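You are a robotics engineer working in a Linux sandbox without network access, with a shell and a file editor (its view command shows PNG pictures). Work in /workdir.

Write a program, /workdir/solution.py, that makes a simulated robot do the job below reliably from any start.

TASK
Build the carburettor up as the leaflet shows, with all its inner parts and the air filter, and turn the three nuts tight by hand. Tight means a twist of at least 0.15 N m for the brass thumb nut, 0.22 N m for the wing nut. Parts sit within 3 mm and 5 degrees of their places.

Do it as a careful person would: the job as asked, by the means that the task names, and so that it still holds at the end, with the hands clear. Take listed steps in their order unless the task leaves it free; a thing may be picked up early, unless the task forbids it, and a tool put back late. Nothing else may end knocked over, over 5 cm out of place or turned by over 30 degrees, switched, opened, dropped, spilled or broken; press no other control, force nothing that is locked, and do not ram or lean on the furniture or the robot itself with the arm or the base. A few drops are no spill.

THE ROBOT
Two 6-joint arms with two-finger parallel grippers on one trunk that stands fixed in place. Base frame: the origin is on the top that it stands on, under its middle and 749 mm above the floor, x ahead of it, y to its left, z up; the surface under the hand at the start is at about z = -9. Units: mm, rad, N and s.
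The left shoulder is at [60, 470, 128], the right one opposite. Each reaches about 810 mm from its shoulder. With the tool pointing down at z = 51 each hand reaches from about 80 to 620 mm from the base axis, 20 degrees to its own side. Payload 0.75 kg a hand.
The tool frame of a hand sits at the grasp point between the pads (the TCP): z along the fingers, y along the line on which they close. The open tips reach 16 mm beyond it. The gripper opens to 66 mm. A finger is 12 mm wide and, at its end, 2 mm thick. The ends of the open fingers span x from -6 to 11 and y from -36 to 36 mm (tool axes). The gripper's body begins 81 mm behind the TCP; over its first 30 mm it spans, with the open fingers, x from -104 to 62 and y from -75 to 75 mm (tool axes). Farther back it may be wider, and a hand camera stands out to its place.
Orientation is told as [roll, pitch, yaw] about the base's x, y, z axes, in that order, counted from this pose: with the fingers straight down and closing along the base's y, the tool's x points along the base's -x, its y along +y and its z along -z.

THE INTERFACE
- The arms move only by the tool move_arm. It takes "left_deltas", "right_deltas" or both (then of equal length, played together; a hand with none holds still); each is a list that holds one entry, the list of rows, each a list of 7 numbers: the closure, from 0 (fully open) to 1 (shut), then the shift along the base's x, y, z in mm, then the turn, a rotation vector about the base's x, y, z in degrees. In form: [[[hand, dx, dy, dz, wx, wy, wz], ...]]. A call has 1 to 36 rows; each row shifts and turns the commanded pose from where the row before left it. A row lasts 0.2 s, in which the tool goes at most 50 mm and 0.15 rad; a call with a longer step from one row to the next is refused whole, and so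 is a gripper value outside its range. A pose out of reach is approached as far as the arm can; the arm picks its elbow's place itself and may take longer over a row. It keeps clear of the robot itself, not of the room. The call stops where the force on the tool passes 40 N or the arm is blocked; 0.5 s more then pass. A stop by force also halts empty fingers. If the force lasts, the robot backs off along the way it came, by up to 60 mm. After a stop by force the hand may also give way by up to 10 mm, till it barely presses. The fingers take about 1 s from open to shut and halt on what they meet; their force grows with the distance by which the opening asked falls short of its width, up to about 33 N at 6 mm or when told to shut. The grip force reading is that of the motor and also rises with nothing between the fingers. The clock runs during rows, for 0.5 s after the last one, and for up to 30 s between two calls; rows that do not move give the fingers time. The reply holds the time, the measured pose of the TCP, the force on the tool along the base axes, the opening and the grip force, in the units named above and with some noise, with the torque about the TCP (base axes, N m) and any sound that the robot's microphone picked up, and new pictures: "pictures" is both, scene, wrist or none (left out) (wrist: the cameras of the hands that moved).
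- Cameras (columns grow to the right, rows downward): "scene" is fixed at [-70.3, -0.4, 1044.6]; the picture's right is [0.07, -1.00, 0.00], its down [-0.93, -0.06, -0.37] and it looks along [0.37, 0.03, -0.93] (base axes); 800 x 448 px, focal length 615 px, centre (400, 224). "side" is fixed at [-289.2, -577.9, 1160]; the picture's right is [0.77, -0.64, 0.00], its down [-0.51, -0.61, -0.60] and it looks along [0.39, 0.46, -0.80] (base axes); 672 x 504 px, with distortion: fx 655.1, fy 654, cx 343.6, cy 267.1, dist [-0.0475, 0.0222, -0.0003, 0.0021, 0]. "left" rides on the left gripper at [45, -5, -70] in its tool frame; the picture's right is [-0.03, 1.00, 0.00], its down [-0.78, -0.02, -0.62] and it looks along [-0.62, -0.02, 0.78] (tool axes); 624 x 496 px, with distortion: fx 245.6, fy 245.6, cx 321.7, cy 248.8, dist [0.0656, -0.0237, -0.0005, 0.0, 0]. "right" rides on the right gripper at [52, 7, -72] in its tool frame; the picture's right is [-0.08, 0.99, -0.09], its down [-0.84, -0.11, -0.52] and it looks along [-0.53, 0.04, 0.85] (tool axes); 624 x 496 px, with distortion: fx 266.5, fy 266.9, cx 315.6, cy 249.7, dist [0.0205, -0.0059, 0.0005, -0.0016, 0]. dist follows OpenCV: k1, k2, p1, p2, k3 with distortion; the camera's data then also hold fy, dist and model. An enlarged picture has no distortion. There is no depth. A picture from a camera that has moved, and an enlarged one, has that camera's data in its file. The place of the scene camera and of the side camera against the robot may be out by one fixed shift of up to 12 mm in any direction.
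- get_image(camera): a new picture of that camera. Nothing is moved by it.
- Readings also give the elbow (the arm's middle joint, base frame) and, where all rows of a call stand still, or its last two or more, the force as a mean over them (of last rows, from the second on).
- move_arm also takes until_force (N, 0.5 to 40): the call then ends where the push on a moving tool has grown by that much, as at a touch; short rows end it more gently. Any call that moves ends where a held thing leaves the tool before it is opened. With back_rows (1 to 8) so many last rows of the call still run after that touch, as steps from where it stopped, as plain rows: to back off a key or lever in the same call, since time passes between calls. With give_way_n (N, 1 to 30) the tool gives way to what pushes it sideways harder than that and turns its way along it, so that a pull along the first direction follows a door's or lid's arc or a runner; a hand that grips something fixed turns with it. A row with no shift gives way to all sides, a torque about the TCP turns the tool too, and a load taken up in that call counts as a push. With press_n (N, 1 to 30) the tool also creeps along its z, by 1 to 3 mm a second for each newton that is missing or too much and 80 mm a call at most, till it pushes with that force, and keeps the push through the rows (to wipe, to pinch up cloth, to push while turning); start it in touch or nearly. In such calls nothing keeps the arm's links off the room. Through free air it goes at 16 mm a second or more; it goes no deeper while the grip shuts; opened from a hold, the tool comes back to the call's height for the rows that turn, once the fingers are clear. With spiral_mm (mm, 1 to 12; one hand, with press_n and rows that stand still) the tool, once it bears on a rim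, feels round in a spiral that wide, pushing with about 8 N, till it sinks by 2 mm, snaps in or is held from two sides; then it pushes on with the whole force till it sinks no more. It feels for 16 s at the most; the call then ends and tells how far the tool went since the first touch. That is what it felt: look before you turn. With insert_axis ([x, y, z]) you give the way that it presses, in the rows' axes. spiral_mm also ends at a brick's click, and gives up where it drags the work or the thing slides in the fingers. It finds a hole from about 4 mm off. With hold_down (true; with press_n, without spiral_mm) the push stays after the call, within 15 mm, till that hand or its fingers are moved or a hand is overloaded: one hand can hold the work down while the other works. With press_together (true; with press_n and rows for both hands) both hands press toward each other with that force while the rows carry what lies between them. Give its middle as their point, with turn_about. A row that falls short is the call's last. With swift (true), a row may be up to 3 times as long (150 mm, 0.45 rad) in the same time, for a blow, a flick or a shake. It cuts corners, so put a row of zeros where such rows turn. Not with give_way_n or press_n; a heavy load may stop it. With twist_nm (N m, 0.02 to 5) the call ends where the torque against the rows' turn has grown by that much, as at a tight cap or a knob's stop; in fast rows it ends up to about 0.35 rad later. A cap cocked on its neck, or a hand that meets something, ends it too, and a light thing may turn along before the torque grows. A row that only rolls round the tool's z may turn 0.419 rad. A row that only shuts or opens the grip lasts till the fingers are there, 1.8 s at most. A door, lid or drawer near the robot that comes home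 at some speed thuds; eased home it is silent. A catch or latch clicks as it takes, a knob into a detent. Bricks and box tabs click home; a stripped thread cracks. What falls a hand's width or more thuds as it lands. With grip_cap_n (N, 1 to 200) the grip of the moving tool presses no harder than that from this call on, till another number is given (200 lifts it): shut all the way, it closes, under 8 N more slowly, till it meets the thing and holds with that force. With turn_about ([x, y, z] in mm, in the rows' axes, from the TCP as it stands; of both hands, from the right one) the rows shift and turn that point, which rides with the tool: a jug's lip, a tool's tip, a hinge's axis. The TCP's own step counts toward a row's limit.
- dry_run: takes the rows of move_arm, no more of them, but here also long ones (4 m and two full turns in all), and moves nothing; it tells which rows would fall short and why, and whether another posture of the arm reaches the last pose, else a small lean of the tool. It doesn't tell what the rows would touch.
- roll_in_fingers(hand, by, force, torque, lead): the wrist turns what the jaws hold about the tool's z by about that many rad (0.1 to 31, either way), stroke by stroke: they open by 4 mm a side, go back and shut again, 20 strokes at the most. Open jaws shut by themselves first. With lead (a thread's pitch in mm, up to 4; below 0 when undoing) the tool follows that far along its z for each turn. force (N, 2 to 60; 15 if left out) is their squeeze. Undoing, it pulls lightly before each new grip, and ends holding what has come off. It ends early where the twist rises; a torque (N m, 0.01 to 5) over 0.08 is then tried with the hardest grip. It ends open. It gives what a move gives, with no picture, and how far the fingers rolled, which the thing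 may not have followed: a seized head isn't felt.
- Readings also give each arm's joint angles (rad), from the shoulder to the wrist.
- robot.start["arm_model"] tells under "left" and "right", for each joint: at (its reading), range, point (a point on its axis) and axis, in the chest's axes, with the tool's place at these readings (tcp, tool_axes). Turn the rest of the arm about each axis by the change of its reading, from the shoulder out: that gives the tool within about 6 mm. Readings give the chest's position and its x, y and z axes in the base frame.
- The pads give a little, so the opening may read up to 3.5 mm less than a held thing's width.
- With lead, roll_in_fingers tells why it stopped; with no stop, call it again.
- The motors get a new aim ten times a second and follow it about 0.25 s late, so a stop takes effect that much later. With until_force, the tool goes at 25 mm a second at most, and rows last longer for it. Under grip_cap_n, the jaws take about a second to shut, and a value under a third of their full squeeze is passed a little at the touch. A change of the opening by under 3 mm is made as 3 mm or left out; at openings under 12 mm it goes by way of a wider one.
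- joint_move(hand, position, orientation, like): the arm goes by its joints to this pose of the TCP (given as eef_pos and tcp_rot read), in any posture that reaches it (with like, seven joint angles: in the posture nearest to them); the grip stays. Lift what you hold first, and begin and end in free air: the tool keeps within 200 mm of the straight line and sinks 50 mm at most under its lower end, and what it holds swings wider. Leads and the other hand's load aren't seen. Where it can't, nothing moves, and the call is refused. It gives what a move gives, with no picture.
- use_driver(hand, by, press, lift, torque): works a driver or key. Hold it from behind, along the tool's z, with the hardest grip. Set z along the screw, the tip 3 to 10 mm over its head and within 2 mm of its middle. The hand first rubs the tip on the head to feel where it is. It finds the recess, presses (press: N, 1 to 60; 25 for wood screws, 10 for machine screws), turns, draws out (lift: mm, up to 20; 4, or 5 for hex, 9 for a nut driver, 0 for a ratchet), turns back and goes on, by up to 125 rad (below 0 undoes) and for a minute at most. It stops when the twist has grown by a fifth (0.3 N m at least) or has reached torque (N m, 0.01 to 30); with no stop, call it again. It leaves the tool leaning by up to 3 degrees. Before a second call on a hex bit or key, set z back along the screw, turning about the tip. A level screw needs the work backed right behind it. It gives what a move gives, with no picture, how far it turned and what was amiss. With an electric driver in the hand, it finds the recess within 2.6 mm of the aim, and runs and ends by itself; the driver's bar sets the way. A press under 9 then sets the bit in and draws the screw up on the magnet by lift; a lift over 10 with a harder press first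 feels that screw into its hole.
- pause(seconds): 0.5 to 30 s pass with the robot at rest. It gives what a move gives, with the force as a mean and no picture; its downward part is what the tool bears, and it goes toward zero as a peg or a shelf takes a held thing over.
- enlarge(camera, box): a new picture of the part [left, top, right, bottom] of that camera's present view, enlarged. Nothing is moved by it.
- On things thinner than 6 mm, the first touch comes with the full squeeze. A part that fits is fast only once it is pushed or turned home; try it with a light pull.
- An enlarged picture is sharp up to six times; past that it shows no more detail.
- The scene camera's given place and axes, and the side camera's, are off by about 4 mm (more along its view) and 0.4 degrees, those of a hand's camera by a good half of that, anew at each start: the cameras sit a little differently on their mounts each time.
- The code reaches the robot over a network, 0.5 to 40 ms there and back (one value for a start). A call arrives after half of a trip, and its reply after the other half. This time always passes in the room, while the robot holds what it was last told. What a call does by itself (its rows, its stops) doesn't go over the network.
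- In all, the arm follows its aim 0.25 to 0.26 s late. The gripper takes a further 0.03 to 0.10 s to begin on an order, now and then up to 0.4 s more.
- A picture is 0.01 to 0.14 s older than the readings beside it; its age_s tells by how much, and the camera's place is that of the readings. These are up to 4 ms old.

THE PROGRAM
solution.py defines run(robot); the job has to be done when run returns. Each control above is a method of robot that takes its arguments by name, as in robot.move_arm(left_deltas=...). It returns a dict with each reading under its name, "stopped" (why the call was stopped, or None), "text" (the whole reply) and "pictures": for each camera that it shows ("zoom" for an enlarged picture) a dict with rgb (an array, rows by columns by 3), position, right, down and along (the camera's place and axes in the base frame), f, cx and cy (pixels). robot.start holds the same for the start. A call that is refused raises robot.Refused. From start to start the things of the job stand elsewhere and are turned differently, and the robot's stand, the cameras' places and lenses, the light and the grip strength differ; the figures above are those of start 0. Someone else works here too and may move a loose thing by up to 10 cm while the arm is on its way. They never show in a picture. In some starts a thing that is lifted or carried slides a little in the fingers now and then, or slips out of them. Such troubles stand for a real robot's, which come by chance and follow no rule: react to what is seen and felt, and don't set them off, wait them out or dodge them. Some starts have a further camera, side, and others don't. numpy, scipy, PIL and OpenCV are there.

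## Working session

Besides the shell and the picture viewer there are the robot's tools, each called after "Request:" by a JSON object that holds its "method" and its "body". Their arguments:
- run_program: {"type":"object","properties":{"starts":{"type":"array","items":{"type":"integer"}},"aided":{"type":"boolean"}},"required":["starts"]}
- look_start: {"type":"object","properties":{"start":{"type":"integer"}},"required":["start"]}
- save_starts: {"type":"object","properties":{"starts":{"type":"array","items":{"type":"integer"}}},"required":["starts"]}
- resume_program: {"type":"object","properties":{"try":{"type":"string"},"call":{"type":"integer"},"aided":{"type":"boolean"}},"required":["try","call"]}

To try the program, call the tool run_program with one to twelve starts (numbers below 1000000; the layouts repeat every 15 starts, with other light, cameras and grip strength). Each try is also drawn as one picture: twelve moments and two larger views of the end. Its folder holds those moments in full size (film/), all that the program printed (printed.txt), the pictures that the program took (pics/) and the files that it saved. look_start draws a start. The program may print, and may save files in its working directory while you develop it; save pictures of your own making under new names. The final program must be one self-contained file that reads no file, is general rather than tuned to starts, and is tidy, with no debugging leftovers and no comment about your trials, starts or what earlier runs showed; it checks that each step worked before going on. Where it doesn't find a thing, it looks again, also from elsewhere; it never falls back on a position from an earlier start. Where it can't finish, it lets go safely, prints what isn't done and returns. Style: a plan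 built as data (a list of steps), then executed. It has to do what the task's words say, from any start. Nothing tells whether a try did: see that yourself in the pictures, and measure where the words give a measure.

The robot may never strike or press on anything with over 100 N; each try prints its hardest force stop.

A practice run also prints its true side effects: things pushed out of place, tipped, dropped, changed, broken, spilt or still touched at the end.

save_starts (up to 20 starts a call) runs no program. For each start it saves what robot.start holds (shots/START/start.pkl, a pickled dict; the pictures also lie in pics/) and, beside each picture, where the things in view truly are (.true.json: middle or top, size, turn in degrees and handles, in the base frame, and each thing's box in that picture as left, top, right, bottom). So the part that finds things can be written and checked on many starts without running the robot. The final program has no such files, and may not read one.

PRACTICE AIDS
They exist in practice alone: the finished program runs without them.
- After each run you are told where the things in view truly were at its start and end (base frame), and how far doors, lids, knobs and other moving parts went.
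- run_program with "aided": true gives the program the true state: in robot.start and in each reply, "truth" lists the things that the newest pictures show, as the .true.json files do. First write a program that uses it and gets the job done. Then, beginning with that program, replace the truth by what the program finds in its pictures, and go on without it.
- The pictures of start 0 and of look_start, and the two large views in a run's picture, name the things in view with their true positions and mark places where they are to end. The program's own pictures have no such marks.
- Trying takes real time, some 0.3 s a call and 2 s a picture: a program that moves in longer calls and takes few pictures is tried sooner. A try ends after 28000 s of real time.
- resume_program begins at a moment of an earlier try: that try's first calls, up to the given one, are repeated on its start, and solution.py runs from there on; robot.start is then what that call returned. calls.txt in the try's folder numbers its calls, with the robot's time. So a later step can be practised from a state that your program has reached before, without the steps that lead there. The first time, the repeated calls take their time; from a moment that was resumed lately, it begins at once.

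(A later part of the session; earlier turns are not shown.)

Request:
{"method": "run_program", "body": {"starts": [176,178,179,186,166,173,175,191]}}

```text
start 176: the program ran to its end; ended at 1983 s after 1101 calls; force stops 0; side effects: none; picture: runs/040_start176/film.png
truly, at the start (base frame, mm): brass emulsion tube middle [193.0, 238.0, 15.0], turned -84.0 degrees; brass emulsion tube middle [196.0, 204.0, 15.0], turned -84.0 degrees; pump spring middle [200.0, 167.0, 5.0], turned -84.0 degrees; pump plunger middle [204.0, 130.0, 7.0], turned -84.0 degrees; fuel strainer middle [93.0, 240.0, 11.0], turned -52.0 degrees; grey choke tube middle [401.0, 11.0, 8.0], turned -75.0 degrees; grey choke tube middle [251.0, 164.0, 8.0], turned -80.0 degrees; booster venturi middle [274.0, 243.0, 1.0], turned -79.0 degrees; booster venturi middle [229.0, 315.0, 1.0], turned -94.0 degrees; brass float middle [365.0, 111.0, 8.0], turned -96.0 degrees; green gasket middle [263.0, -196.0, 5.0], turned -84.0 degrees; top cover middle [247.0, -377.0, 30.0], turned -118.0 degrees; filter element middle [387.0, 259.0, 12.0], turned -92.0 degrees; filter lid middle [444.0, -144.0, 2.0], turned -80.0 degrees; brass thumb nut middle [415.0, -251.0, 2.0], turned -66.0 degrees; brass thumb nut middle [419.0, -334.0, 2.0], turned -52.0 degrees
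truly, at the end (base frame, mm): brass emulsion tube middle [272.0, 3.0, 56.0], turned 157.0 degrees; brass emulsion tube middle [275.0, -20.0, 56.0], turned 40.0 degrees; pump spring middle [270.0, -61.0, 46.0], turned -21.0 degrees; pump plunger middle [270.0, -62.0, 64.0], turned -24.0 degrees; fuel strainer middle [258.0, 42.0, 56.0], turned -15.0 degrees; grey choke tube middle [246.0, 11.0, 53.0], turned -35.0 degrees; grey choke tube middle [251.0, -34.0, 53.0], turned -48.0 degrees; booster venturi middle [251.0, -34.0, 70.0], turned -84.0 degrees; booster venturi middle [246.0, 11.0, 70.0], turned -84.0 degrees; brass float middle [302.0, -6.0, 53.0], turned -84.0 degrees; green gasket middle [273.0, -9.0, 64.0], turned -84.0 degrees; top cover middle [255.0, -11.0, 102.0], turned -84.0 degrees; filter element middle [249.0, -12.0, 100.0], turned -159.0 degrees; filter lid middle [249.0, -12.0, 123.0], turned -13.0 degrees; brass thumb nut middle [300.0, 50.0, 86.0], turned 78.0 degrees; brass thumb nut middle [312.0, -60.0, 86.0], turned -178.0 degrees
Trouble: the thumb nut is not where it was.
The carburettor is built up.

start 178: the program ran to its end; ended at 2785 s after 1393 calls; force stops 0; side effects: none; picture: runs/040_start178/film.png
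truly, at the start (base frame, mm): brass emulsion tube middle [240.0, 201.0, 18.0], turned -92.0 degrees; brass emulsion tube middle [238.0, 166.0, 18.0], turned -92.0 degrees; pump spring middle [237.0, 129.0, 8.0], turned -92.0 degrees; pump plunger middle [235.0, 92.0, 10.0], turned -92.0 degrees; fuel strainer middle [289.0, 322.0, 14.0], turned -107.0 degrees; grey choke tube middle [398.0, -16.0, 11.0], turned -82.0 degrees; grey choke tube middle [320.0, 136.0, 11.0], turned -91.0 degrees; booster venturi middle [181.0, 221.0, 3.0], turned -63.0 degrees; booster venturi middle [314.0, 268.0, 3.0], turned -119.0 degrees; brass float middle [424.0, 69.0, 11.0], turned -123.0 degrees; green gasket middle [245.0, -239.0, 8.0], turned -92.0 degrees; top cover middle [247.0, -410.0, 33.0], turned -98.0 degrees; filter element middle [419.0, 197.0, 15.0], turned -98.0 degrees; filter lid middle [426.0, -153.0, 4.0], turned -93.0 degrees; brass thumb nut middle [369.0, -352.0, 5.0], turned -110.0 degrees; brass thumb nut middle [435.0, -305.0, 5.0], turned -64.0 degrees
truly, at the end (base frame, mm): brass emulsion tube middle [284.0, -44.0, 59.0], turned 90.0 degrees; brass emulsion tube middle [283.0, -67.0, 59.0], turned 10.0 degrees; pump spring middle [272.0, -106.0, 49.0], turned -123.0 degrees; pump plunger middle [272.0, -106.0, 67.0], turned -37.0 degrees; fuel strainer middle [277.0, -3.0, 58.0], turned 172.0 degrees; grey choke tube middle [260.0, -32.0, 56.0], turned -137.0 degrees; grey choke tube middle [258.0, -76.0, 55.0], turned -48.0 degrees; booster venturi middle [262.0, -29.0, 76.0], turned -111.0 degrees; booster venturi middle [71.0, -190.0, 5.0], turned 165.0 degrees; brass float middle [311.0, -58.0, 56.0], turned -92.0 degrees; green gasket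 middle [283.0, -55.0, 67.0], turned -92.0 degrees; top cover middle [67.0, -126.0, 41.0], turned 89.0 degrees; filter element middle [419.0, 197.0, 15.0], turned -98.0 degrees; filter lid middle [426.0, -153.0, 4.0], turned -93.0 degrees; brass thumb nut middle [369.0, -352.0, 5.0], turned -110.0 degrees; brass thumb nut middle [435.0, -305.0, 5.0], turned -64.0 degrees
Trouble: the top cover does not go in.
Trouble: the top cover does not go in.
Trouble: the top cover is not where it was.
Trouble: the top cover does not go in.
Trouble: the top cover is not where it was.
Trouble: the top cover does not go in.
Not done: top cover, thumb nut, thumb nut, filter element, filter lid, wing nut.

start 179: the program ran to its end; ended at 2158 s after 1200 calls; force stops 0; side effects: none; picture: runs/040_start179/film.png
truly, at the start (base frame, mm): brass emulsion tube middle [271.0, 396.0, 16.0], turned -129.0 degrees; brass emulsion tube middle [249.0, 369.0, 16.0], turned -129.0 degrees; pump spring middle [226.0, 340.0, 6.0], turned -129.0 degrees; pump plunger middle [203.0, 311.0, 9.0], turned -129.0 degrees; fuel strainer middle [176.0, 443.0, 12.0], turned -156.0 degrees; grey choke tube middle [131.0, 267.0, 9.0], turned -152.0 degrees; grey choke tube middle [285.0, 276.0, 9.0], turned -125.0 degrees; booster venturi middle [355.0, 350.0, 2.0], turned -148.0 degrees; booster venturi middle [407.0, 404.0, 2.0], turned -94.0 degrees; brass float middle [309.0, 195.0, 9.0], turned -151.0 degrees; green gasket middle [-75.0, 126.0, -5.0], turned -136.0 degrees; top cover middle [-91.0, -108.0, 31.0], turned -137.0 degrees; filter element middle [458.0, 253.0, 13.0], turned -129.0 degrees; filter lid middle [166.0, -24.0, 3.0], turned -98.0 degrees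; brass thumb nut middle [163.0, -176.0, 4.0], turned -136.0 degrees; brass thumb nut middle [89.0, -175.0, 4.0], turned -124.0 degrees
truly, at the end (base frame, mm): brass emulsion tube middle [162.0, 173.0, 57.0], turned -130.0 degrees; brass emulsion tube middle [147.0, 155.0, 57.0], turned -114.0 degrees; pump spring middle [114.0, 130.0, 47.0], turned -139.0 degrees; pump plunger middle [115.0, 130.0, 65.0], turned -141.0 degrees; fuel strainer middle [179.0, 210.0, 56.0], turned -164.0 degrees; grey choke tube middle [148.0, 197.0, 54.0], turned -159.0 degrees; grey choke tube middle [120.0, 163.0, 54.0], turned -116.0 degrees; booster venturi middle [148.0, 198.0, 70.0], turned 112.0 degrees; booster venturi middle [120.0, 163.0, 70.0], turned -130.0 degrees; brass float middle [174.0, 146.0, 54.0], turned -127.0 degrees; green gasket middle [153.0, 164.0, 65.0], turned -129.0 degrees; top cover middle [139.0, 176.0, 102.0], turned -129.0 degrees; filter element middle [134.0, 179.0, 101.0], turned -163.0 degrees; filter lid middle [133.0, 180.0, 123.0], turned -47.0 degrees; brass thumb nut middle [145.0, 101.0, 86.0], turned 156.0 degrees; brass thumb nut middle [214.0, 187.0, 86.0], turned 86.0 degrees
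The wing nut has left the fingers over its seat.
The carburettor is built up.

start 186: the program ran to its end; ended at 2423 s after 1396 calls; force stops 0; side effects: none; picture: runs/040_start186/film.png
truly, at the start (base frame, mm): brass emulsion tube middle [246.0, 312.0, 13.0], turned -94.0 degrees; brass emulsion tube middle [244.0, 279.0, 13.0], turned -94.0 degrees; pump spring middle [242.0, 243.0, 4.0], turned -94.0 degrees; pump plunger middle [240.0, 208.0, 6.0], turned -94.0 degrees; fuel strainer middle [203.0, 340.0, 9.0], turned -106.0 degrees; grey choke tube middle [297.0, 194.0, 6.0], turned -110.0 degrees; grey choke tube middle [424.0, 127.0, 6.0], turned -106.0 degrees; booster venturi middle [308.0, 328.0, -1.0], turned -69.0 degrees; booster venturi middle [341.0, 393.0, -1.0], turned -84.0 degrees; brass float middle [367.0, 202.0, 7.0], turned -102.0 degrees; green gasket middle [241.0, -126.0, 4.0], turned -94.0 degrees; top cover middle [182.0, -286.0, 28.0], turned -86.0 degrees; filter element middle [449.0, 338.0, 10.0], turned -123.0 degrees; filter lid middle [388.0, -100.0, 0.0], turned -90.0 degrees; brass thumb nut middle [296.0, -262.0, 1.0], turned -86.0 degrees; brass thumb nut middle [328.0, -331.0, 1.0], turned -110.0 degrees
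truly, at the end (base frame, mm): brass emulsion tube middle [284.0, 68.0, 53.0], turned -76.0 degrees; brass emulsion tube middle [283.0, 46.0, 53.0], turned -49.0 degrees; pump spring middle [272.0, 8.0, 43.0], turned -126.0 degrees; pump plunger middle [271.0, 9.0, 60.0], turned -122.0 degrees; fuel strainer middle [278.0, 108.0, 52.0], turned -109.0 degrees; grey choke tube middle [258.0, 37.0, 49.0], turned -71.0 degrees; grey choke tube middle [261.0, 80.0, 49.0], turned -48.0 degrees; booster venturi middle [261.0, 80.0, 66.0], turned 146.0 degrees; booster venturi middle [258.0, 37.0, 66.0], turned 146.0 degrees; brass float middle [310.0, 55.0, 50.0], turned -93.0 degrees; green gasket middle [283.0, 57.0, 60.0], turned -94.0 degrees; top cover middle [266.0, 58.0, 97.0], turned -94.0 degrees; filter element middle [260.0, 58.0, 95.0], turned 159.0 degrees; filter lid middle [260.0, 58.0, 117.0], turned -68.0 degrees; brass thumb nut middle [318.0, 108.0, 81.0], turned 5.0 degrees; brass thumb nut middle [311.0, 2.0, 81.0], turned -55.0 degrees
The gasket has left the fingers over its seat.
Trouble: the gasket is not seen in its seat.
The wing nut has left the fingers over its seat.
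The carburettor is built up.

start 166: the program ran to its end; ended at 1811 s after 1122 calls; force stops 0; side effects: none; picture: runs/040_start166/film.png
truly, at the start (base frame, mm): brass emulsion tube middle [216.0, 371.0, 14.0], turned -103.0 degrees; brass emulsion tube middle [208.0, 338.0, 14.0], turned -103.0 degrees; pump spring middle [200.0, 304.0, 4.0], turned -103.0 degrees; pump plunger middle [192.0, 270.0, 7.0], turned -103.0 degrees; fuel strainer middle [140.0, 368.0, 10.0], turned -88.0 degrees; grey choke tube middle [122.0, 164.0, 7.0], turned -102.0 degrees; grey choke tube middle [140.0, 305.0, 7.0], turned -79.0 degrees; booster venturi middle [287.0, 381.0, 0.0], turned -105.0 degrees; booster venturi middle [306.0, 466.0, 0.0], turned -92.0 degrees; brass float middle [380.0, 223.0, 8.0], turned -119.0 degrees; green gasket middle [150.0, -63.0, 5.0], turned -111.0 degrees; top cover middle [50.0, -249.0, 29.0], turned -110.0 degrees; filter element middle [389.0, 387.0, 11.0], turned -94.0 degrees; filter lid middle [281.0, -81.0, 1.0], turned -108.0 degrees; brass thumb nut middle [384.0, -154.0, 2.0], turned -142.0 degrees; brass thumb nut middle [352.0, -250.0, 2.0], turned -86.0 degrees
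truly, at the end (base frame, mm): brass emulsion tube middle [214.0, 124.0, 53.0], turned -118.0 degrees; brass emulsion tube middle [208.0, 103.0, 53.0], turned 106.0 degrees; pump spring middle [190.0, 68.0, 44.0], turned -173.0 degrees; pump plunger middle [191.0, 68.0, 61.0], turned -178.0 degrees; fuel strainer middle [213.0, 164.0, 53.0], turned -29.0 degrees; grey choke tube middle [182.0, 98.0, 50.0], turned -120.0 degrees; grey choke tube middle [192.0, 140.0, 50.0], turned -59.0 degrees; booster venturi middle [192.0, 139.0, 66.0], turned 137.0 degrees; booster venturi middle [182.0, 98.0, 66.0], turned -102.0 degrees; brass float middle [236.0, 108.0, 50.0], turned -103.0 degrees; green gasket middle [210.0, 114.0, 61.0], turned -103.0 degrees; top cover middle [193.0, 117.0, 97.0], turned -103.0 degrees; filter element middle [188.0, 118.0, 95.0], turned -135.0 degrees; filter lid middle [187.0, 118.0, 117.0], turned -142.0 degrees; brass thumb nut middle [253.0, 158.0, 82.0], turned 171.0 degrees; brass thumb nut middle [228.0, 55.0, 82.0], turned -122.0 degrees
The carburettor is built up.

start 173: the program ran to its end; ended at 1990 s after 1136 calls; force stops 0; side effects: none; picture: runs/040_start173/film.png
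truly, at the start (base frame, mm): brass emulsion tube middle [213.0, 313.0, 14.0], turned -90.0 degrees; brass emulsion tube middle [213.0, 279.0, 14.0], turned -90.0 degrees; pump spring middle [214.0, 243.0, 4.0], turned -90.0 degrees; pump plunger middle [214.0, 207.0, 6.0], turned -90.0 degrees; fuel strainer middle [92.0, 273.0, 10.0], turned -121.0 degrees; grey choke tube middle [370.0, 113.0, 7.0], turned -69.0 degrees; grey choke tube middle [168.0, 152.0, 7.0], turned -71.0 degrees; booster venturi middle [268.0, 340.0, 0.0], turned -89.0 degrees; booster venturi middle [298.0, 427.0, 0.0], turned -88.0 degrees; brass float middle [398.0, 217.0, 7.0], turned -60.0 degrees; green gasket middle [240.0, -125.0, 4.0], turned -90.0 degrees; top cover middle [198.0, -305.0, 29.0], turned -56.0 degrees; filter element middle [410.0, 362.0, 11.0], turned -125.0 degrees; filter lid middle [433.0, -88.0, 1.0], turned -83.0 degrees; brass thumb nut middle [335.0, -178.0, 2.0], turned -82.0 degrees; brass thumb nut middle [364.0, -217.0, 2.0], turned -70.0 degrees
truly, at the end (base frame, mm): brass emulsion tube middle [269.0, 72.0, 54.0], turned -75.0 degrees; brass emulsion tube middle [269.0, 49.0, 54.0], turned 150.0 degrees; pump spring middle [260.0, 11.0, 44.0], turned -120.0 degrees; pump plunger middle [260.0, 10.0, 62.0], turned -119.0 degrees; fuel strainer middle [259.0, 111.0, 53.0], turned -91.0 degrees; grey choke tube middle [244.0, 83.0, 50.0], turned 2.0 degrees; grey choke tube middle [245.0, 38.0, 50.0], turned -75.0 degrees; booster venturi middle [244.0, 82.0, 67.0], turned 152.0 degrees; booster venturi middle [245.0, 38.0, 67.0], turned -87.0 degrees; brass float middle [295.0, 61.0, 51.0], turned -90.0 degrees; green gasket middle [268.0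, 61.0, 62.0], turned -89.0 degrees; top cover middle [251.0, 61.0, 98.0], turned -90.0 degrees; filter element middle [245.0, 61.0, 96.0], turned 149.0 degrees; filter lid middle [246.0, 62.0, 119.0], turned -52.0 degrees; brass thumb nut middle [300.0, 115.0, 83.0], turned 44.0 degrees; brass thumb nut middle [301.0, 7.0, 83.0], turned -9.0 degrees
The carburettor is built up.

start 175: the program ran to its end; ended at 2292 s after 1312 calls; force stops 0; side effects: none; picture: runs/040_start175/film.png
truly, at the start (base frame, mm): brass emulsion tube middle [184.0, 343.0, 13.0], turned -86.0 degrees; brass emulsion tube middle [186.0, 308.0, 13.0], turned -86.0 degrees; pump spring middle [188.0, 271.0, 2.0], turned -86.0 degrees; pump plunger middle [191.0, 234.0, 5.0], turned -86.0 degrees; fuel strainer middle [50.0, 327.0, 8.0], turned -96.0 degrees; grey choke tube middle [267.0, 229.0, 5.0], turned -101.0 degrees; grey choke tube middle [388.0, 220.0, 5.0], turned -92.0 degrees; booster venturi middle [262.0, 308.0, -2.0], turned -86.0 degrees; booster venturi middle [271.0, 361.0, -2.0], turned -82.0 degrees; brass float middle [328.0, 265.0, 6.0], turned -101.0 degrees; green gasket middle [236.0, -94.0, 2.0], turned -86.0 degrees; top cover middle [208.0, -297.0, 28.0], turned -69.0 degrees; filter element middle [380.0, 396.0, 9.0], turned -75.0 degrees; filter lid middle [372.0, -70.0, -1.0], turned -83.0 degrees; brass thumb nut middle [313.0, -220.0, 0.0], turned -83.0 degrees; brass thumb nut middle [470.0, -122.0, 0.0], turned -104.0 degrees
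truly, at the end (base frame, mm): brass emulsion tube middle [253.0, 105.0, 54.0], turned -55.0 degrees; brass emulsion tube middle [255.0, 81.0, 54.0], turned -26.0 degrees; pump spring middle [248.0, 41.0, 43.0], turned -102.0 degrees; pump plunger middle [248.0, 41.0, 62.0], turned -116.0 degrees; grey choke tube middle [231.0, 69.0, 50.0], turned -119.0 degrees; grey choke tube middle [228.0, 113.0, 50.0], turned -128.0 degrees; booster venturi middle [228.0, 113.0, 67.0], turned -85.0 degrees; booster venturi middle [231.0, 68.0, 67.0], turned 153.0 degrees; brass float middle [283.0, 95.0, 51.0], turned -86.0 degrees; green gasket middle [254.0, 93.0, 62.0], turned -86.0 degrees; top cover middle [235.0, 91.0, 99.0], turned -86.0 degrees; filter element middle [229.0, 91.0, 97.0], turned -134.0 degrees; filter lid middle [229.0, 91.0, 120.0], turned -21.0 degrees; brass thumb nut middle [283.0, 151.0, 83.0], turned 112.0 degrees; brass thumb nut middle [290.0, 40.0, 83.0], turned 122.0 degrees; wing nut middle [229.0, 91.0, 137.0], turned -138.0 degrees
Trouble: the choke tube is not where it was.
Trouble: the fingers missed the wing nut.
The carburettor is built up.

start 191: the program ran to its end; ended at 2451 s after 1358 calls; force stops 0; side effects: none; picture: runs/040_start191/film.png
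truly, at the start (base frame, mm): brass emulsion tube middle [193.0, 238.0, 15.0], turned -84.0 degrees; brass emulsion tube middle [196.0, 204.0, 15.0], turned -84.0 degrees; pump spring middle [200.0, 167.0, 5.0], turned -84.0 degrees; pump plunger middle [204.0, 130.0, 7.0], turned -84.0 degrees; fuel strainer middle [93.0, 240.0, 11.0], turned -52.0 degrees; grey choke tube middle [401.0, 11.0, 8.0], turned -75.0 degrees; grey choke tube middle [251.0, 164.0, 8.0], turned -80.0 degrees; booster venturi middle [274.0, 243.0, 1.0], turned -79.0 degrees; booster venturi middle [229.0, 315.0, 1.0], turned -94.0 degrees; brass float middle [365.0, 111.0, 8.0], turned -96.0 degrees; green gasket middle [263.0, -196.0, 5.0], turned -84.0 degrees; top cover middle [247.0, -377.0, 30.0], turned -118.0 degrees; filter element middle [387.0, 259.0, 12.0], turned -92.0 degrees; filter lid middle [444.0, -144.0, 2.0], turned -80.0 degrees; brass thumb nut middle [415.0, -251.0, 2.0], turned -66.0 degrees; brass thumb nut middle [419.0, -334.0, 2.0], turned -52.0 degrees
truly, at the end (base frame, mm): brass emulsion tube middle [273.0, 3.0, 56.0], turned -73.0 degrees; brass emulsion tube middle [275.0, -20.0, 56.0], turned -1.0 degrees; pump spring middle [270.0, -61.0, 46.0], turned 93.0 degrees; pump plunger middle [269.0, -61.0, 64.0], turned -114.0 degrees; fuel strainer middle [258.0, 41.0, 56.0], turned -30.0 degrees; grey choke tube middle [246.0, 11.0, 53.0], turned -38.0 degrees; grey choke tube middle [251.0, -34.0, 53.0], turned -99.0 degrees; booster venturi middle [251.0, -34.0, 70.0], turned -84.0 degrees; booster venturi middle [246.0, 11.0, 70.0], turned 155.0 degrees; brass float middle [301.0, -6.0, 53.0], turned -85.0 degrees; green gasket middle [273.0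, -9.0, 64.0], turned -84.0 degrees; top cover middle [254.0, -11.0, 102.0], turned -84.0 degrees; filter element middle [247.0, -12.0, 100.0], turned -156.0 degrees; filter lid middle [248.0, -12.0, 123.0], turned -47.0 degrees; brass thumb nut middle [312.0, -60.0, 86.0], turned -103.0 degrees; brass thumb nut middle [300.0, 50.0, 86.0], turned -74.0 degrees
Trouble: the choke tube is not seen in its seat.
The carburettor is built up.
```

```bash
cd /workdir; ls runs | tail -20; ./lg 040_start178 1 11 11 | cut -c1-220 | head -150
```

```text
036_start152
036_start153
036_start154
036_start155
036_start157
036_start159
037_start161
037_start163
037_start164
037_start171
038_start161
039_start161
040_start166
040_start173
040_start175
040_start176
040_start178
040_start179
040_start186
040_start191
505|STEP 11 top cover t=857 cpu=162
516|  plan top cover 0.73 right [ 0.31 -0.33 1.04 -0. 0.86 0.46] tilt 0.15
518|  pic 261 inspect top cover 0.61 [-2.65 2. -1.59 0.46 0.84 0.03]
522|  pic 262 inspect top cover 0.62 [-0.27 0.4 -0.46 -0.33 -0.52 -0.12]
526|  shut 7.40 of 5.83
531|  line up [ -2.05 -2.22 -12.9 -1.41 0.74 -0.56] support 0.47
538|  line up [-1.14 -0.54 0.08 0.45 -0.02 0.43] support 0.51
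543|  line up [-0.49 0.02 -0.14 0.03 0.05 0.93] support 0.51
550|  line up [ 0.41 -0.82 0.91 -0.27 -0.36 -0.38] support 0.51
555|  line up [ 0.56 -0.84 0.86 -0.24 -0.38 -0.12] support 0.51
560|  line up [ 0.61 -0.03 0.22 0.22 -0.23 0.18] support 0.49
567|  line up [-0.59 0.18 0.44 0.04 -0.15 0.84] support 0.50
572|  line up [-0.37 -0.43 1.03 -0.5 -0.34 -0.09] support 0.51
573|  down to 15.40 left [ 0.15 0.52 0.13 -0. -0.01 -0.05]
574|  down to 0.00 left [-0.21 -0.68 -8.99 -0.4 0.36 0.43]
576|  height 9.23 enough 3.00 0.52
577|  pressed [269. -56.54 115.17]
580|  height after press 10.14 0.56 [ 0.69 -1.18 10.14 -0.28 -1.4 -0. ]
583|  line up [-2.63 -3.52 -8.04 -0.9 1.33 -0.67] support 0.43
590|  line up [ 1.02 1.56 -2.15 0.23 0.93 1.27] support 0.44
597|  line up [-0.65 -1.15 -0.05 0.14 -0.82 1.19] support 0.48
604|  line up [-0.75 -1.07 0.61 -0.78 0.03 -0.24] support 0.46
611|  line up [-1.29 -0.2 0.15 0.22 0. -0.94] support 0.48
616|  line up [-0.31 1.32 1.86 -0.24 -0.38 -0.22] support 0.44
621|  line up [ 0.84 -0.34 -0.03 -0.78 -0.17 -0.23] support 0.45
628|  line up [ 0.29 0.85 1.16 -0.03 -0.58 -1.16] support 0.43
634|  down to 15.40 left [-0.25 -0.98 0.33 -0. -0.01 -0.05]
635|  down to 0.00 left [-0.04 -1.36 -9.26 -0.79 0.17 -0.17]
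637|  height 9.30 enough 3.00 0.55
638|  pressed [267.8 -55.21 115.12]
641|  height after press 9.19 0.49 [-0.04 -1.27 9.19 -0.69 -2.06 -2.01]
644|  line up [-1.43 -0.26 -4.89 0.68 2.17 2.62] support 0.49
648|  line up [ 0.57 1.2 0.06 0.29 -0.11 1.4 ] support 0.45
655|  line up [-0.48 -0.09 -0.33 -0.23 0.13 -0.77] support 0.47
661|  line up [-1.2 -0.4 -0.01 -0.14 0.06 -1.83] support 0.44
666|  surprise right 40.01
667|  line up [ 0.6 0.65 -0.07 0.14 -0.18 -0.07] support 0.52
674|  line up [ 0.44 -0.96 -2.43 -0.4 0.03 0.88] support 0.50
681|  line up [ 0.76 1.21 -0.27 0.4 -0.26 0.2 ] support 0.50
688|  line up [ 0.39 0.7 -0.98 0.27 -0.27 -0.32] support 0.52
690|  down to 15.43 left [-0.25 -0.07 -0.39 -0.12 -0. 0.01]
691|  down to 0.00 left [ 1.95 -2.19 -9.13 -0.73 0.32 -0.32]
693|  height 9.35 enough 3.00 0.52
694|  pressed [267.06 -54.47 114.8 ]
697|  height after press 9.85 0.55 [ 1.19 1.14 9.85 -1.06 -3.89 -0.05]
700|  line up [-1.88 -4.77 -2.96 0.46 3.58 0.05] support 0.48
707|  line up [0.88 0.58 0.68 0.18 0.22 0.11] support 0.50
714|  line up [ 0.66 0.44 0.39 0.14 -0.05 -0.1 ] support 0.49
720|  line up [ 0.32 0.64 0.04 -0.15 0.04 0.32] support 0.50
727|  line up [ 1.59 0.43 -1.08 -0.33 -0.18 0.04] support 0.49
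734|  line up [ 2.06 0.42 -0.87 -0.37 -0.05 0.22] support 0.49
741|  line up [ 0.29 -0.39 -0.08 -0.05 -0.1 0.47] support 0.49
746|  line up [ 0.11 -0.65 -0.3 0. -0.07 0.08] support 0.48
747|  down to 15.43 left [ 0.13 -0.08 -0.28 -0.23 -0.11 -0.02]
748|  down to 0.00 left [ 1.74 -1.36 -9.07 -0.78 0.13 -0.36]
750|  height 9.89 enough 3.00 0.48
751|  pressed [267.37 -53.96 115.06]
754|  height after press 9.18 0.51 [ 0.22 0.87 9.18 -0.81 -4.16 -0.92]
755|MISHAP the top cover does not go in
756|  put down at [ 102.12 -149.51 35.82] lean 0.00 hand 12.97
763|  plan top cover 0.12 right [ 1.43 0.12 0.53 -0. 0.92 1.48] tilt 0.00
765|  pic 423 inspect top cover 0.63 [ 2.5 -0.92 0.29 -0.22 0.21 1.62]
768|  pic 424 inspect top cover 0.64 [-0.17 0.05 0.13 0.01 -0.08 0.15]
774|  shut 38.60 of 37.91
781|  line up [ 0.3 -2.75 -12. -0.95 0.4 -0.07] support 0.52
788|  line up [-0.73 0.34 -1.2 -0.18 0.13 1.23] support 0.47
795|  line up [ 0.46 -1.52 1.34 0.2 0.11 -0.82] support 0.50
802|  line up [-0.53 0.51 -0.99 -0.24 -0.28 0.98] support 0.50
809|  line up [-0.49 -0.13 -0.2 -0.1 0.26 -0.75] support 0.48
815|  line up [-0.17 -0.13 1.66 -0.16 -0.16 -0.47] support 0.50
821|  line up [-0.22 0.32 0.06 0.04 -0.07 0.12] support 0.49
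822|  down to 15.43 left [-0.87 -0.4 -0.23 -0. -0.01 0.07]
823|  down to 0.00 left [ 1.66 -1.83 -7.45 -0.7 0.03 0.07]
825|  height 9.56 enough 3.00 0.56
826|  pressed [259.4 -49.41 116.82]
829|  height after press 9.42 0.53 [ 0.07 -1.95 9.42 -0.93 -1.39 -0.14]
832|  line up [-2.4 0.81 -4.59 1.07 1.09 0.13] support 0.55
839|  line up [ 0.41 -0.1 1.47 -0.52 0.04 -0.19] support 0.48
846|  line up [ 0.15 -0.18 0.55 0.14 -0.45 -0.11] support 0.50
847|  down to 15.43 left [ 0.23 0.4 0.66 -0.12 -0. -0.06]
848|  down to 0.00 left [-0.55 -0.13 -8.39 -0.62 0.37 0.41]
850|  height 9.46 enough 3.00 0.58
851|  pressed [261.73 -51.34 117.09]
854|  height after press 9.58 0.58 [ 1.3 0.58 9.58 -0.58 -0.13 -0.59]
857|  line up [-2.13 0.79 -3.28 1.75 -0.19 1.11] support 0.55
864|  line up [-0.41 -1.54 1.28 -1.24 0.35 0.2 ] support 0.49
871|  line up [-1.37 -0.12 -0.79 0.17 0.16 -0.35] support 0.56
877|  line up [-0.61 -0.29 -0.05 0.18 -0.05 -0.13] support 0.56
884|  line up [-0.99 -0.22 -0.22 -0.26 -0.16 -0.18] support 0.52
891|  line up [-0.04 -0.49 -0.65 -0.05 -0.23 -0.01] support 0.55
892|  down to 15.43 left [ 0.03 -0.01 -1.04 -0. -0.01 -0.05]
893|  down to 0.00 left [ 0.06 -0.23 -8.87 -0.57 0.25 0.13]
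895|  height 9.06 enough 3.00 0.56
896|  pressed [260.68 -50.61 116.69]
899|  height after press 8.87 0.55 [ 0.21 0.18 8.87 -0.38 -0.09 -0.33]
902|  line up [-1.52 -1.19 -2.99 0.84 0.17 1.58] support 0.57
909|  line up [ 0.84 -0.23 0.38 -0.04 0.01 -0.25] support 0.56
916|  line up [-0.48 1.11 -1.03 0.56 0.39 0.46] support 0.48
923|  line up [ 0.26 0.34 1.44 0.29 -0.42 -0.64] support 0.45
929|  line up [-0.49 -1.63 -0.28 -0.62 0.4 -0.11] support 0.52
936|  line up [ 0.91 -0.31 -1.68 -0.07 0.21 0.16] support 0.55
943|  line up [ 1.3 -0.11 -1.46 -0.84 0.34 0.7 ] support 0.48
950|  line up [ 0.17 0.25 -0.71 1.58 -0.61 -1.27] support 0.46
956|  down to 15.45 left [-0.77 0.5 0.05 -0. -0.01 -0.05]
957|  down to 0.00 left [ 0.56 -0.33 -9.01 -0.62 0.32 0.02]
959|  height 8.75 enough 3.00 0.57
960|  pressed [261.27 -50.95 116.17]
963|  height after press 9.25 0.59 [ 0.39 -0.15 9.25 -0.53 -0.17 -0.32]
964|MISHAP the top cover does not go in
965|  put down at [ 75.74 -159.71 36.01] lean 0.00 hand 2.07
972|  plan top cover 0.01 right [ 1.51 0.07 0.6 0. 0.9 -0.02] tilt 0.00
974|  pic 553 inspect top cover 0.39 [-1.48 0.61 4.41 -3.11 0.41 0.43]
974|MISHAP the top cover is not where it was
992|  TRACE 1 cpu=371
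992|  pic 556 trace 0.57 [ 83.24 -159.41 44.41] lean 8
992|  plan top cover 1.86 right [ 1.48 0.13 0.49 -0. 1.1 1.52] tilt 8.46
994|  pic 557 inspect top cover 0.63 [ 0.12 0.1 0.23 -0.24 -0.17 0.37]
997|  pic 558 inspect top cover 0.65 [-0.04 0.02 -0.4 -0. 0.13 -0.43]
1004|  shut 7.40 of 5.84
1009|  line up [ 0.11 0.04 -11.12 -0.39 0.13 -0.17] support 0.52
1015|  line up [-0.39 0.31 1.2 0.04 -0.03 0.13] support 0.54
1020|  line up [ 0.44 -0.17 -0.25 0.03 -0.03 -0.03] support 0.54
1021|  down to 15.45 left [-0.87 -0.51 -0.24 -0. -0.01 -0.05]
1022|  down to 0.00 left [ 0.57 -2.54 -8.59 -0.73 0.32 -0.14]
1024|  height 9.19 enough 3.00 0.53
1025|  pressed [273.58 -52.54 113.79]
1028|  height after press 9.62 0.53 [-0.51 -2.25 9.62 -1.03 -4.25 -0.52]
1031|  line up [-0.17 -4.38 -9.9 -0.11 4.27 -0.42] support 0.47
1038|  line up [-1.36 -0.19 0.43 -0.18 0.19 0.3 ] support 0.49
1043|  line up [-0.46 0.38 -0.66 -0.14 0.04 0.08] support 0.50
1050|  line up [-0.08 0.25 -0.18 0.15 -0.31 0.05] support 0.49
1051|  down to 15.45 left [ 0.03 0.5 0.52 -0.12 0. 0.18]
1052|  down to 0.00 left [ 1.06 -1.02 -9.14 -0.78 0.43 -0.2 ]
1054|  height 9.00 enough 3.00 0.46
1055|  pressed [275.23 -55.72 113.3 ]
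1058|  height after press 9.03 0.48 [-0.03 0.78 9.03 -0.73 -2.06 1.14]
1061|  line up [-5.75 -2.45 -4.71 -0.1 3.63 -0.49] support 0.48
1068|  line up [ 0.34 -0.08 0.22 -0.34 0.33 -0.11] support 0.49
1072|  line up [ 0.53 0.33 0.62 -0.16 -0.16 0.31] support 0.48
1079|  line up [ 0.98 0.55 -0.26 -0.3 0. 0.26] support 0.47
1084|  line up [ 0.14 0.35 -0.65 -0.29 0.03 0.41] support 0.48
1091|  line up [ 1.79 0.27 -1.41 0.08 -0.19 0.29] support 0.44
1098|  line up [-3.15 -1.05 -1.93 -0.3 0.18 0.6 ] support 0.48
1103|  line up [ 1.28 -0.23 1.42 -0.09 -0.62 -0.35] support 0.49
1109|  down to 15.45 left [ 0.13 0.52 -0.5 -0. -0.01 0. ]
1110|  down to 0.00 left [ 1.36 0.42 -8.03 -0.63 0.02 -0.01]
1112|  height 9.04 enough 3.00 0.47
1113|  pressed [275.94 -53.75 112.28]
1116|  height after press 10.21 0.44 [-2.77 1.01 10.21 -1.83 -1.32 2.09]
1119|  line up [ 0.74 -2.61 -6.7 -0.24 3.5 1.17] support 0.48
```

```bash
cd /workdir; ./lg 040_start178 1 0 10 | grep -v "line up" | cut -c1-160 | head -170
```

```text
54|STEP 0 choke tube t=82 cpu=62
54|  plan choke tube 5.11 left [-0.79 0.31 0.29 -0.34 0.86 1.25] tilt 16.79
56|  pic 19 inspect choke tube 0.78 [ 0.07 -0.39 1.25 -3.34 0.55 -1.86]
59|  pic 20 inspect choke tube 0.76 [-0.03 -0.34 0.05 -0.37 0.13 -0.15]
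65|  shut 32.40 of 34.32
76|  down to 17.30 left [ 0.01 1.3 -6.88 0.01 0.23 0.16]
78|  height 24.15 enough 9.00 0.72
79|    TEXT stopped in row 12 (left hand): it sank and bears again, or is held from two sides; the commanded pose is now the measured one ['the left tool went s
79|  pressed [259.85 -76.58 86.58]
81|  height after press 5.53 0.73 [ 0.1 -0.59 5.53 -0.35 0.11 0. ]
87|  pic 39 seat 0.75 [ 0.13 0.19 -0.17 0.04 -0.18 0. ]
87|STEP 1 choke tube t=161 cpu=67
87|  plan choke tube 5.49 right [ 0.8 0.73 -0.43 0.38 1.15 -1.44] tilt 21.48
90|  pic 41 inspect choke tube 0.81 [-2.55 1.09 0.76 -2.06 1.97 3.96]
93|  pic 42 inspect choke tube 0.78 [ 0.28 0.06 0.1 0.17 0.13 -0.45]
99|  shut 32.80 of 34.18
120|  down to 17.25 left [-0.13 0.18 0.57 -0.23 -0.22 0.3 ]
121|  down to 9.00 left [ 0.37 -0.98 1. 0.13 -0.11 0.09]
123|  height 7.78 enough 20.25 0.69
129|  pic 61 seat 0.78 [-0.4 0.11 -0.07 -0.31 -0.02 0. ]
129|STEP 2 booster venturi t=232 cpu=73
129|  plan booster venturi 1.17 left [-0.84 0.04 0.77 0.51 0.58 -1.27] tilt 20.76
131|  pic 63 inspect booster venturi 0.78 [-0.4 0.83 0.48 -0.02 0.26 -0.4 ]
134|  pic 64 inspect booster venturi 0.81 [ 0.45 -0.04 -0.21 0. -0.01 0.05]
142|  shut 33.10 of 34.18
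163|  down to 0.00 left [-0.04 -0.28 -1.51 -0. 0.07 0.02]
165|  height 1.36 enough 2.55 0.73
171|  pic 83 seat 0.72 [-0.21 0.23 0.02 -0.26 -0.11 0.13]
171|STEP 3 booster venturi t=304 cpu=83
171|  plan booster venturi 0.53 left [-1.11 -0.08 0.87 -0. 0.6 -0.01] tilt 10.41
173|  pic 85 inspect booster venturi 0.77 [ 0.09 2.12 -0.56 0.29 -0.2 -1.49]
176|  pic 86 inspect booster venturi 0.82 [ 0.25 -0.3 0.08 -0.11 0.02 1.47]
181|  shut 33.10 of 34.18
198|  down to 0.00 left [ 0.5 -0.08 -1.02 0.06 -0.04 0.22]
200|  height 1.29 enough 2.55 0.70
206|  pic 105 seat 0.69 [-0.85 -0.23 0.03 -0.25 -0.08 -1.71]
206|STEP 4 emulsion tube t=352 cpu=89
206|  plan emulsion tube 2.48 right [ 1.31 0.78 -0.47 -0.08 0.66 0.08] tilt 34.96
209|  pic 107 inspect emulsion tube 0.85 [ 0.14 1.23 -0.18 1.33 1.43 -0.63]
212|  pic 108 inspect emulsion tube 0.87 [-0.26 0.16 -0.14 0.23 -0.05 0.03]
218|  shut 10.10 of 11.65
237|  down to 16.57 left [ 0.25 0.13 -0.47 -0.1 -0.11 0.07]
238|  down to 0.00 left [ 0.17 -0.03 -0.62 -0.02 -0.01 0.11]
240|  height 0.50 enough 3.00 0.92
246|  pic 127 seat 0.87 [-0.19 -0.03 0.26 -0.29 -0.02 0. ]
246|STEP 5 emulsion tube t=428 cpu=101
246|  plan emulsion tube 2.88 left [-0.96 0.18 0.42 -0.02 1.1 -0.13] tilt 7.91
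248|  pic 129 inspect emulsion tube 0.81 [-0.19 1.58 2.26 1.82 1.49 0.58]
251|  pic 130 inspect emulsion tube 0.82 [ 0.07 -0.05 0.53 -0.16 0.01 -0.05]
256|  shut 10.10 of 11.65
270|  down to 16.57 left [ 0.22 -0.41 -0.37 -0.05 0.04 0.05]
271|  down to 0.00 left [-0.55 0.48 -0.57 -0.16 0.12 -0.29]
273|  height -0.05 enough 3.00 0.83
279|  pic 145 seat 0.88 [ 0.03 -0.28 0.21 0.23 0.38 0. ]
279|STEP 6 pump spring t=486 cpu=110
279|  plan pump spring 11.81 left [-1.31 0.16 0.62 0.77 0.63 -1.62] tilt 29.80
282|  pic 147 inspect pump spring 0.88 [ 0.27 2.21 -0.73 2.18 0.78 0.91]
285|  pic 148 inspect pump spring 0.90 [ 0.39 -0.08 -0.35 -0.62 -0.17 -0.27]
293|  shut 13.70 of 15.05
305|  down to 18.00 left [-0.16 -0.65 -2.57 0.37 0.14 -0.21]
307|  height 19.54 enough 21.00 0.70
313|  pic 163 seat 0.31 [-0.13 0.06 -0.36 -0. -0.27 0. ]
313|STEP 7 pump plunger t=549 cpu=120
313|  plan pump plunger 2.13 right [ 1.4 0.73 -0.38 -0.5 0.99 1.14] tilt 28.56
316|  pic 165 inspect pump plunger 0.93 [-0.91 1.82 -0.03 1.58 1.43 -0.02]
319|  pic 166 inspect pump plunger 0.92 [-0.22 0.13 -0.35 -0.02 -0.01 0.03]
325|  shut 10.10 of 11.65
344|  down to 1.72 left [-0.85 -0.63 -5.89 -0.53 -0.06 0.3 ]
346|  height 8.12 enough 3.00 0.79
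359|  height after press 0.95 0.90 [ 0.25 -0.62 0.95 -6.06 1.41 0. ]
365|  pic 189 seat 0.79 [ 0.15 -0.58 0.95 -6.44 1.96 0. ]
381|  pic 193 seat 0.79 [ 0.18 -0.15 0.2 -0.4 0.16 0. ]
381|STEP 8 fuel strainer t=644 cpu=133
381|  plan fuel strainer 1.09 left [-0.63 -0.15 0.85 0.12 0.7 -0.45] tilt 10.53
383|  pic 195 inspect fuel strainer 0.78 [-0.76 -1.09 -0.12 -0.99 -1.08 -2.04]
386|  pic 196 inspect fuel strainer 0.74 [ 0.22 0.32 -0.26 0.16 0.64 0.17]
393|  shut 14.40 of 15.26
415|  down to 16.88 left [ 1.15 0.38 -0.92 0.23 0.25 0.07]
416|  down to 0.00 left [ 0.66 0.3 -1.23 0.09 0.31 -0.07]
418|  height 0.19 enough 3.00 0.57
424|  pic 215 seat 0.82 [-0.01 0.48 -0.15 -0.04 -0.42 0. ]
424|STEP 9 float t=720 cpu=141
424|  plan float 10.46 left [-0.71 0.74 -0.43 -0.33 1.23 1.54] tilt 18.14
426|  pic 217 inspect float 0.90 [-0.72 0.17 -0.35 -1.46 1.3 -0.42]
429|  pic 218 inspect float 0.86 [ 0.2 0.01 -0.16 -0.07 0.22 0.05]
433|  shut 25.40 of 26.63
447|  down to 17.27 left [ 0.11 0.71 -0.79 -0.12 0.13 -0.08]
448|  down to 16.50 left [ 0.06 0.3 0.06 -0.11 0.25 0.1 ]
450|  height 16.68 enough 20.27 0.74
456|  pic 233 seat 0.70 [-0.04 -1.49 0.09 -0.06 -0.06 -0.03]
456|STEP 10 gasket t=771 cpu=149
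456|  plan gasket 10.93 right [ 0.83 0.01 0.73 -0.01 0.83 -0.69] tilt 0.56
459|  pic 235 inspect gasket 0.92 [-1.72 0.49 -2.79 0.44 0.37 -0.03]
462|  pic 236 inspect gasket 0.92 [ 0.11 -0.14 -0.12 -0.01 -0.06 0.04]
470|  shut 19.90 of 20.43
497|  down to 18.00 left [-0.33 -0.38 -0.28 -0.06 -0.01 -0.16]
499|  height 18.01 enough 21.00 0.84
505|  pic 259 seat 0.84 [-0.4 -0.35 -0.03 0.01 -0.07 -0.09]
```

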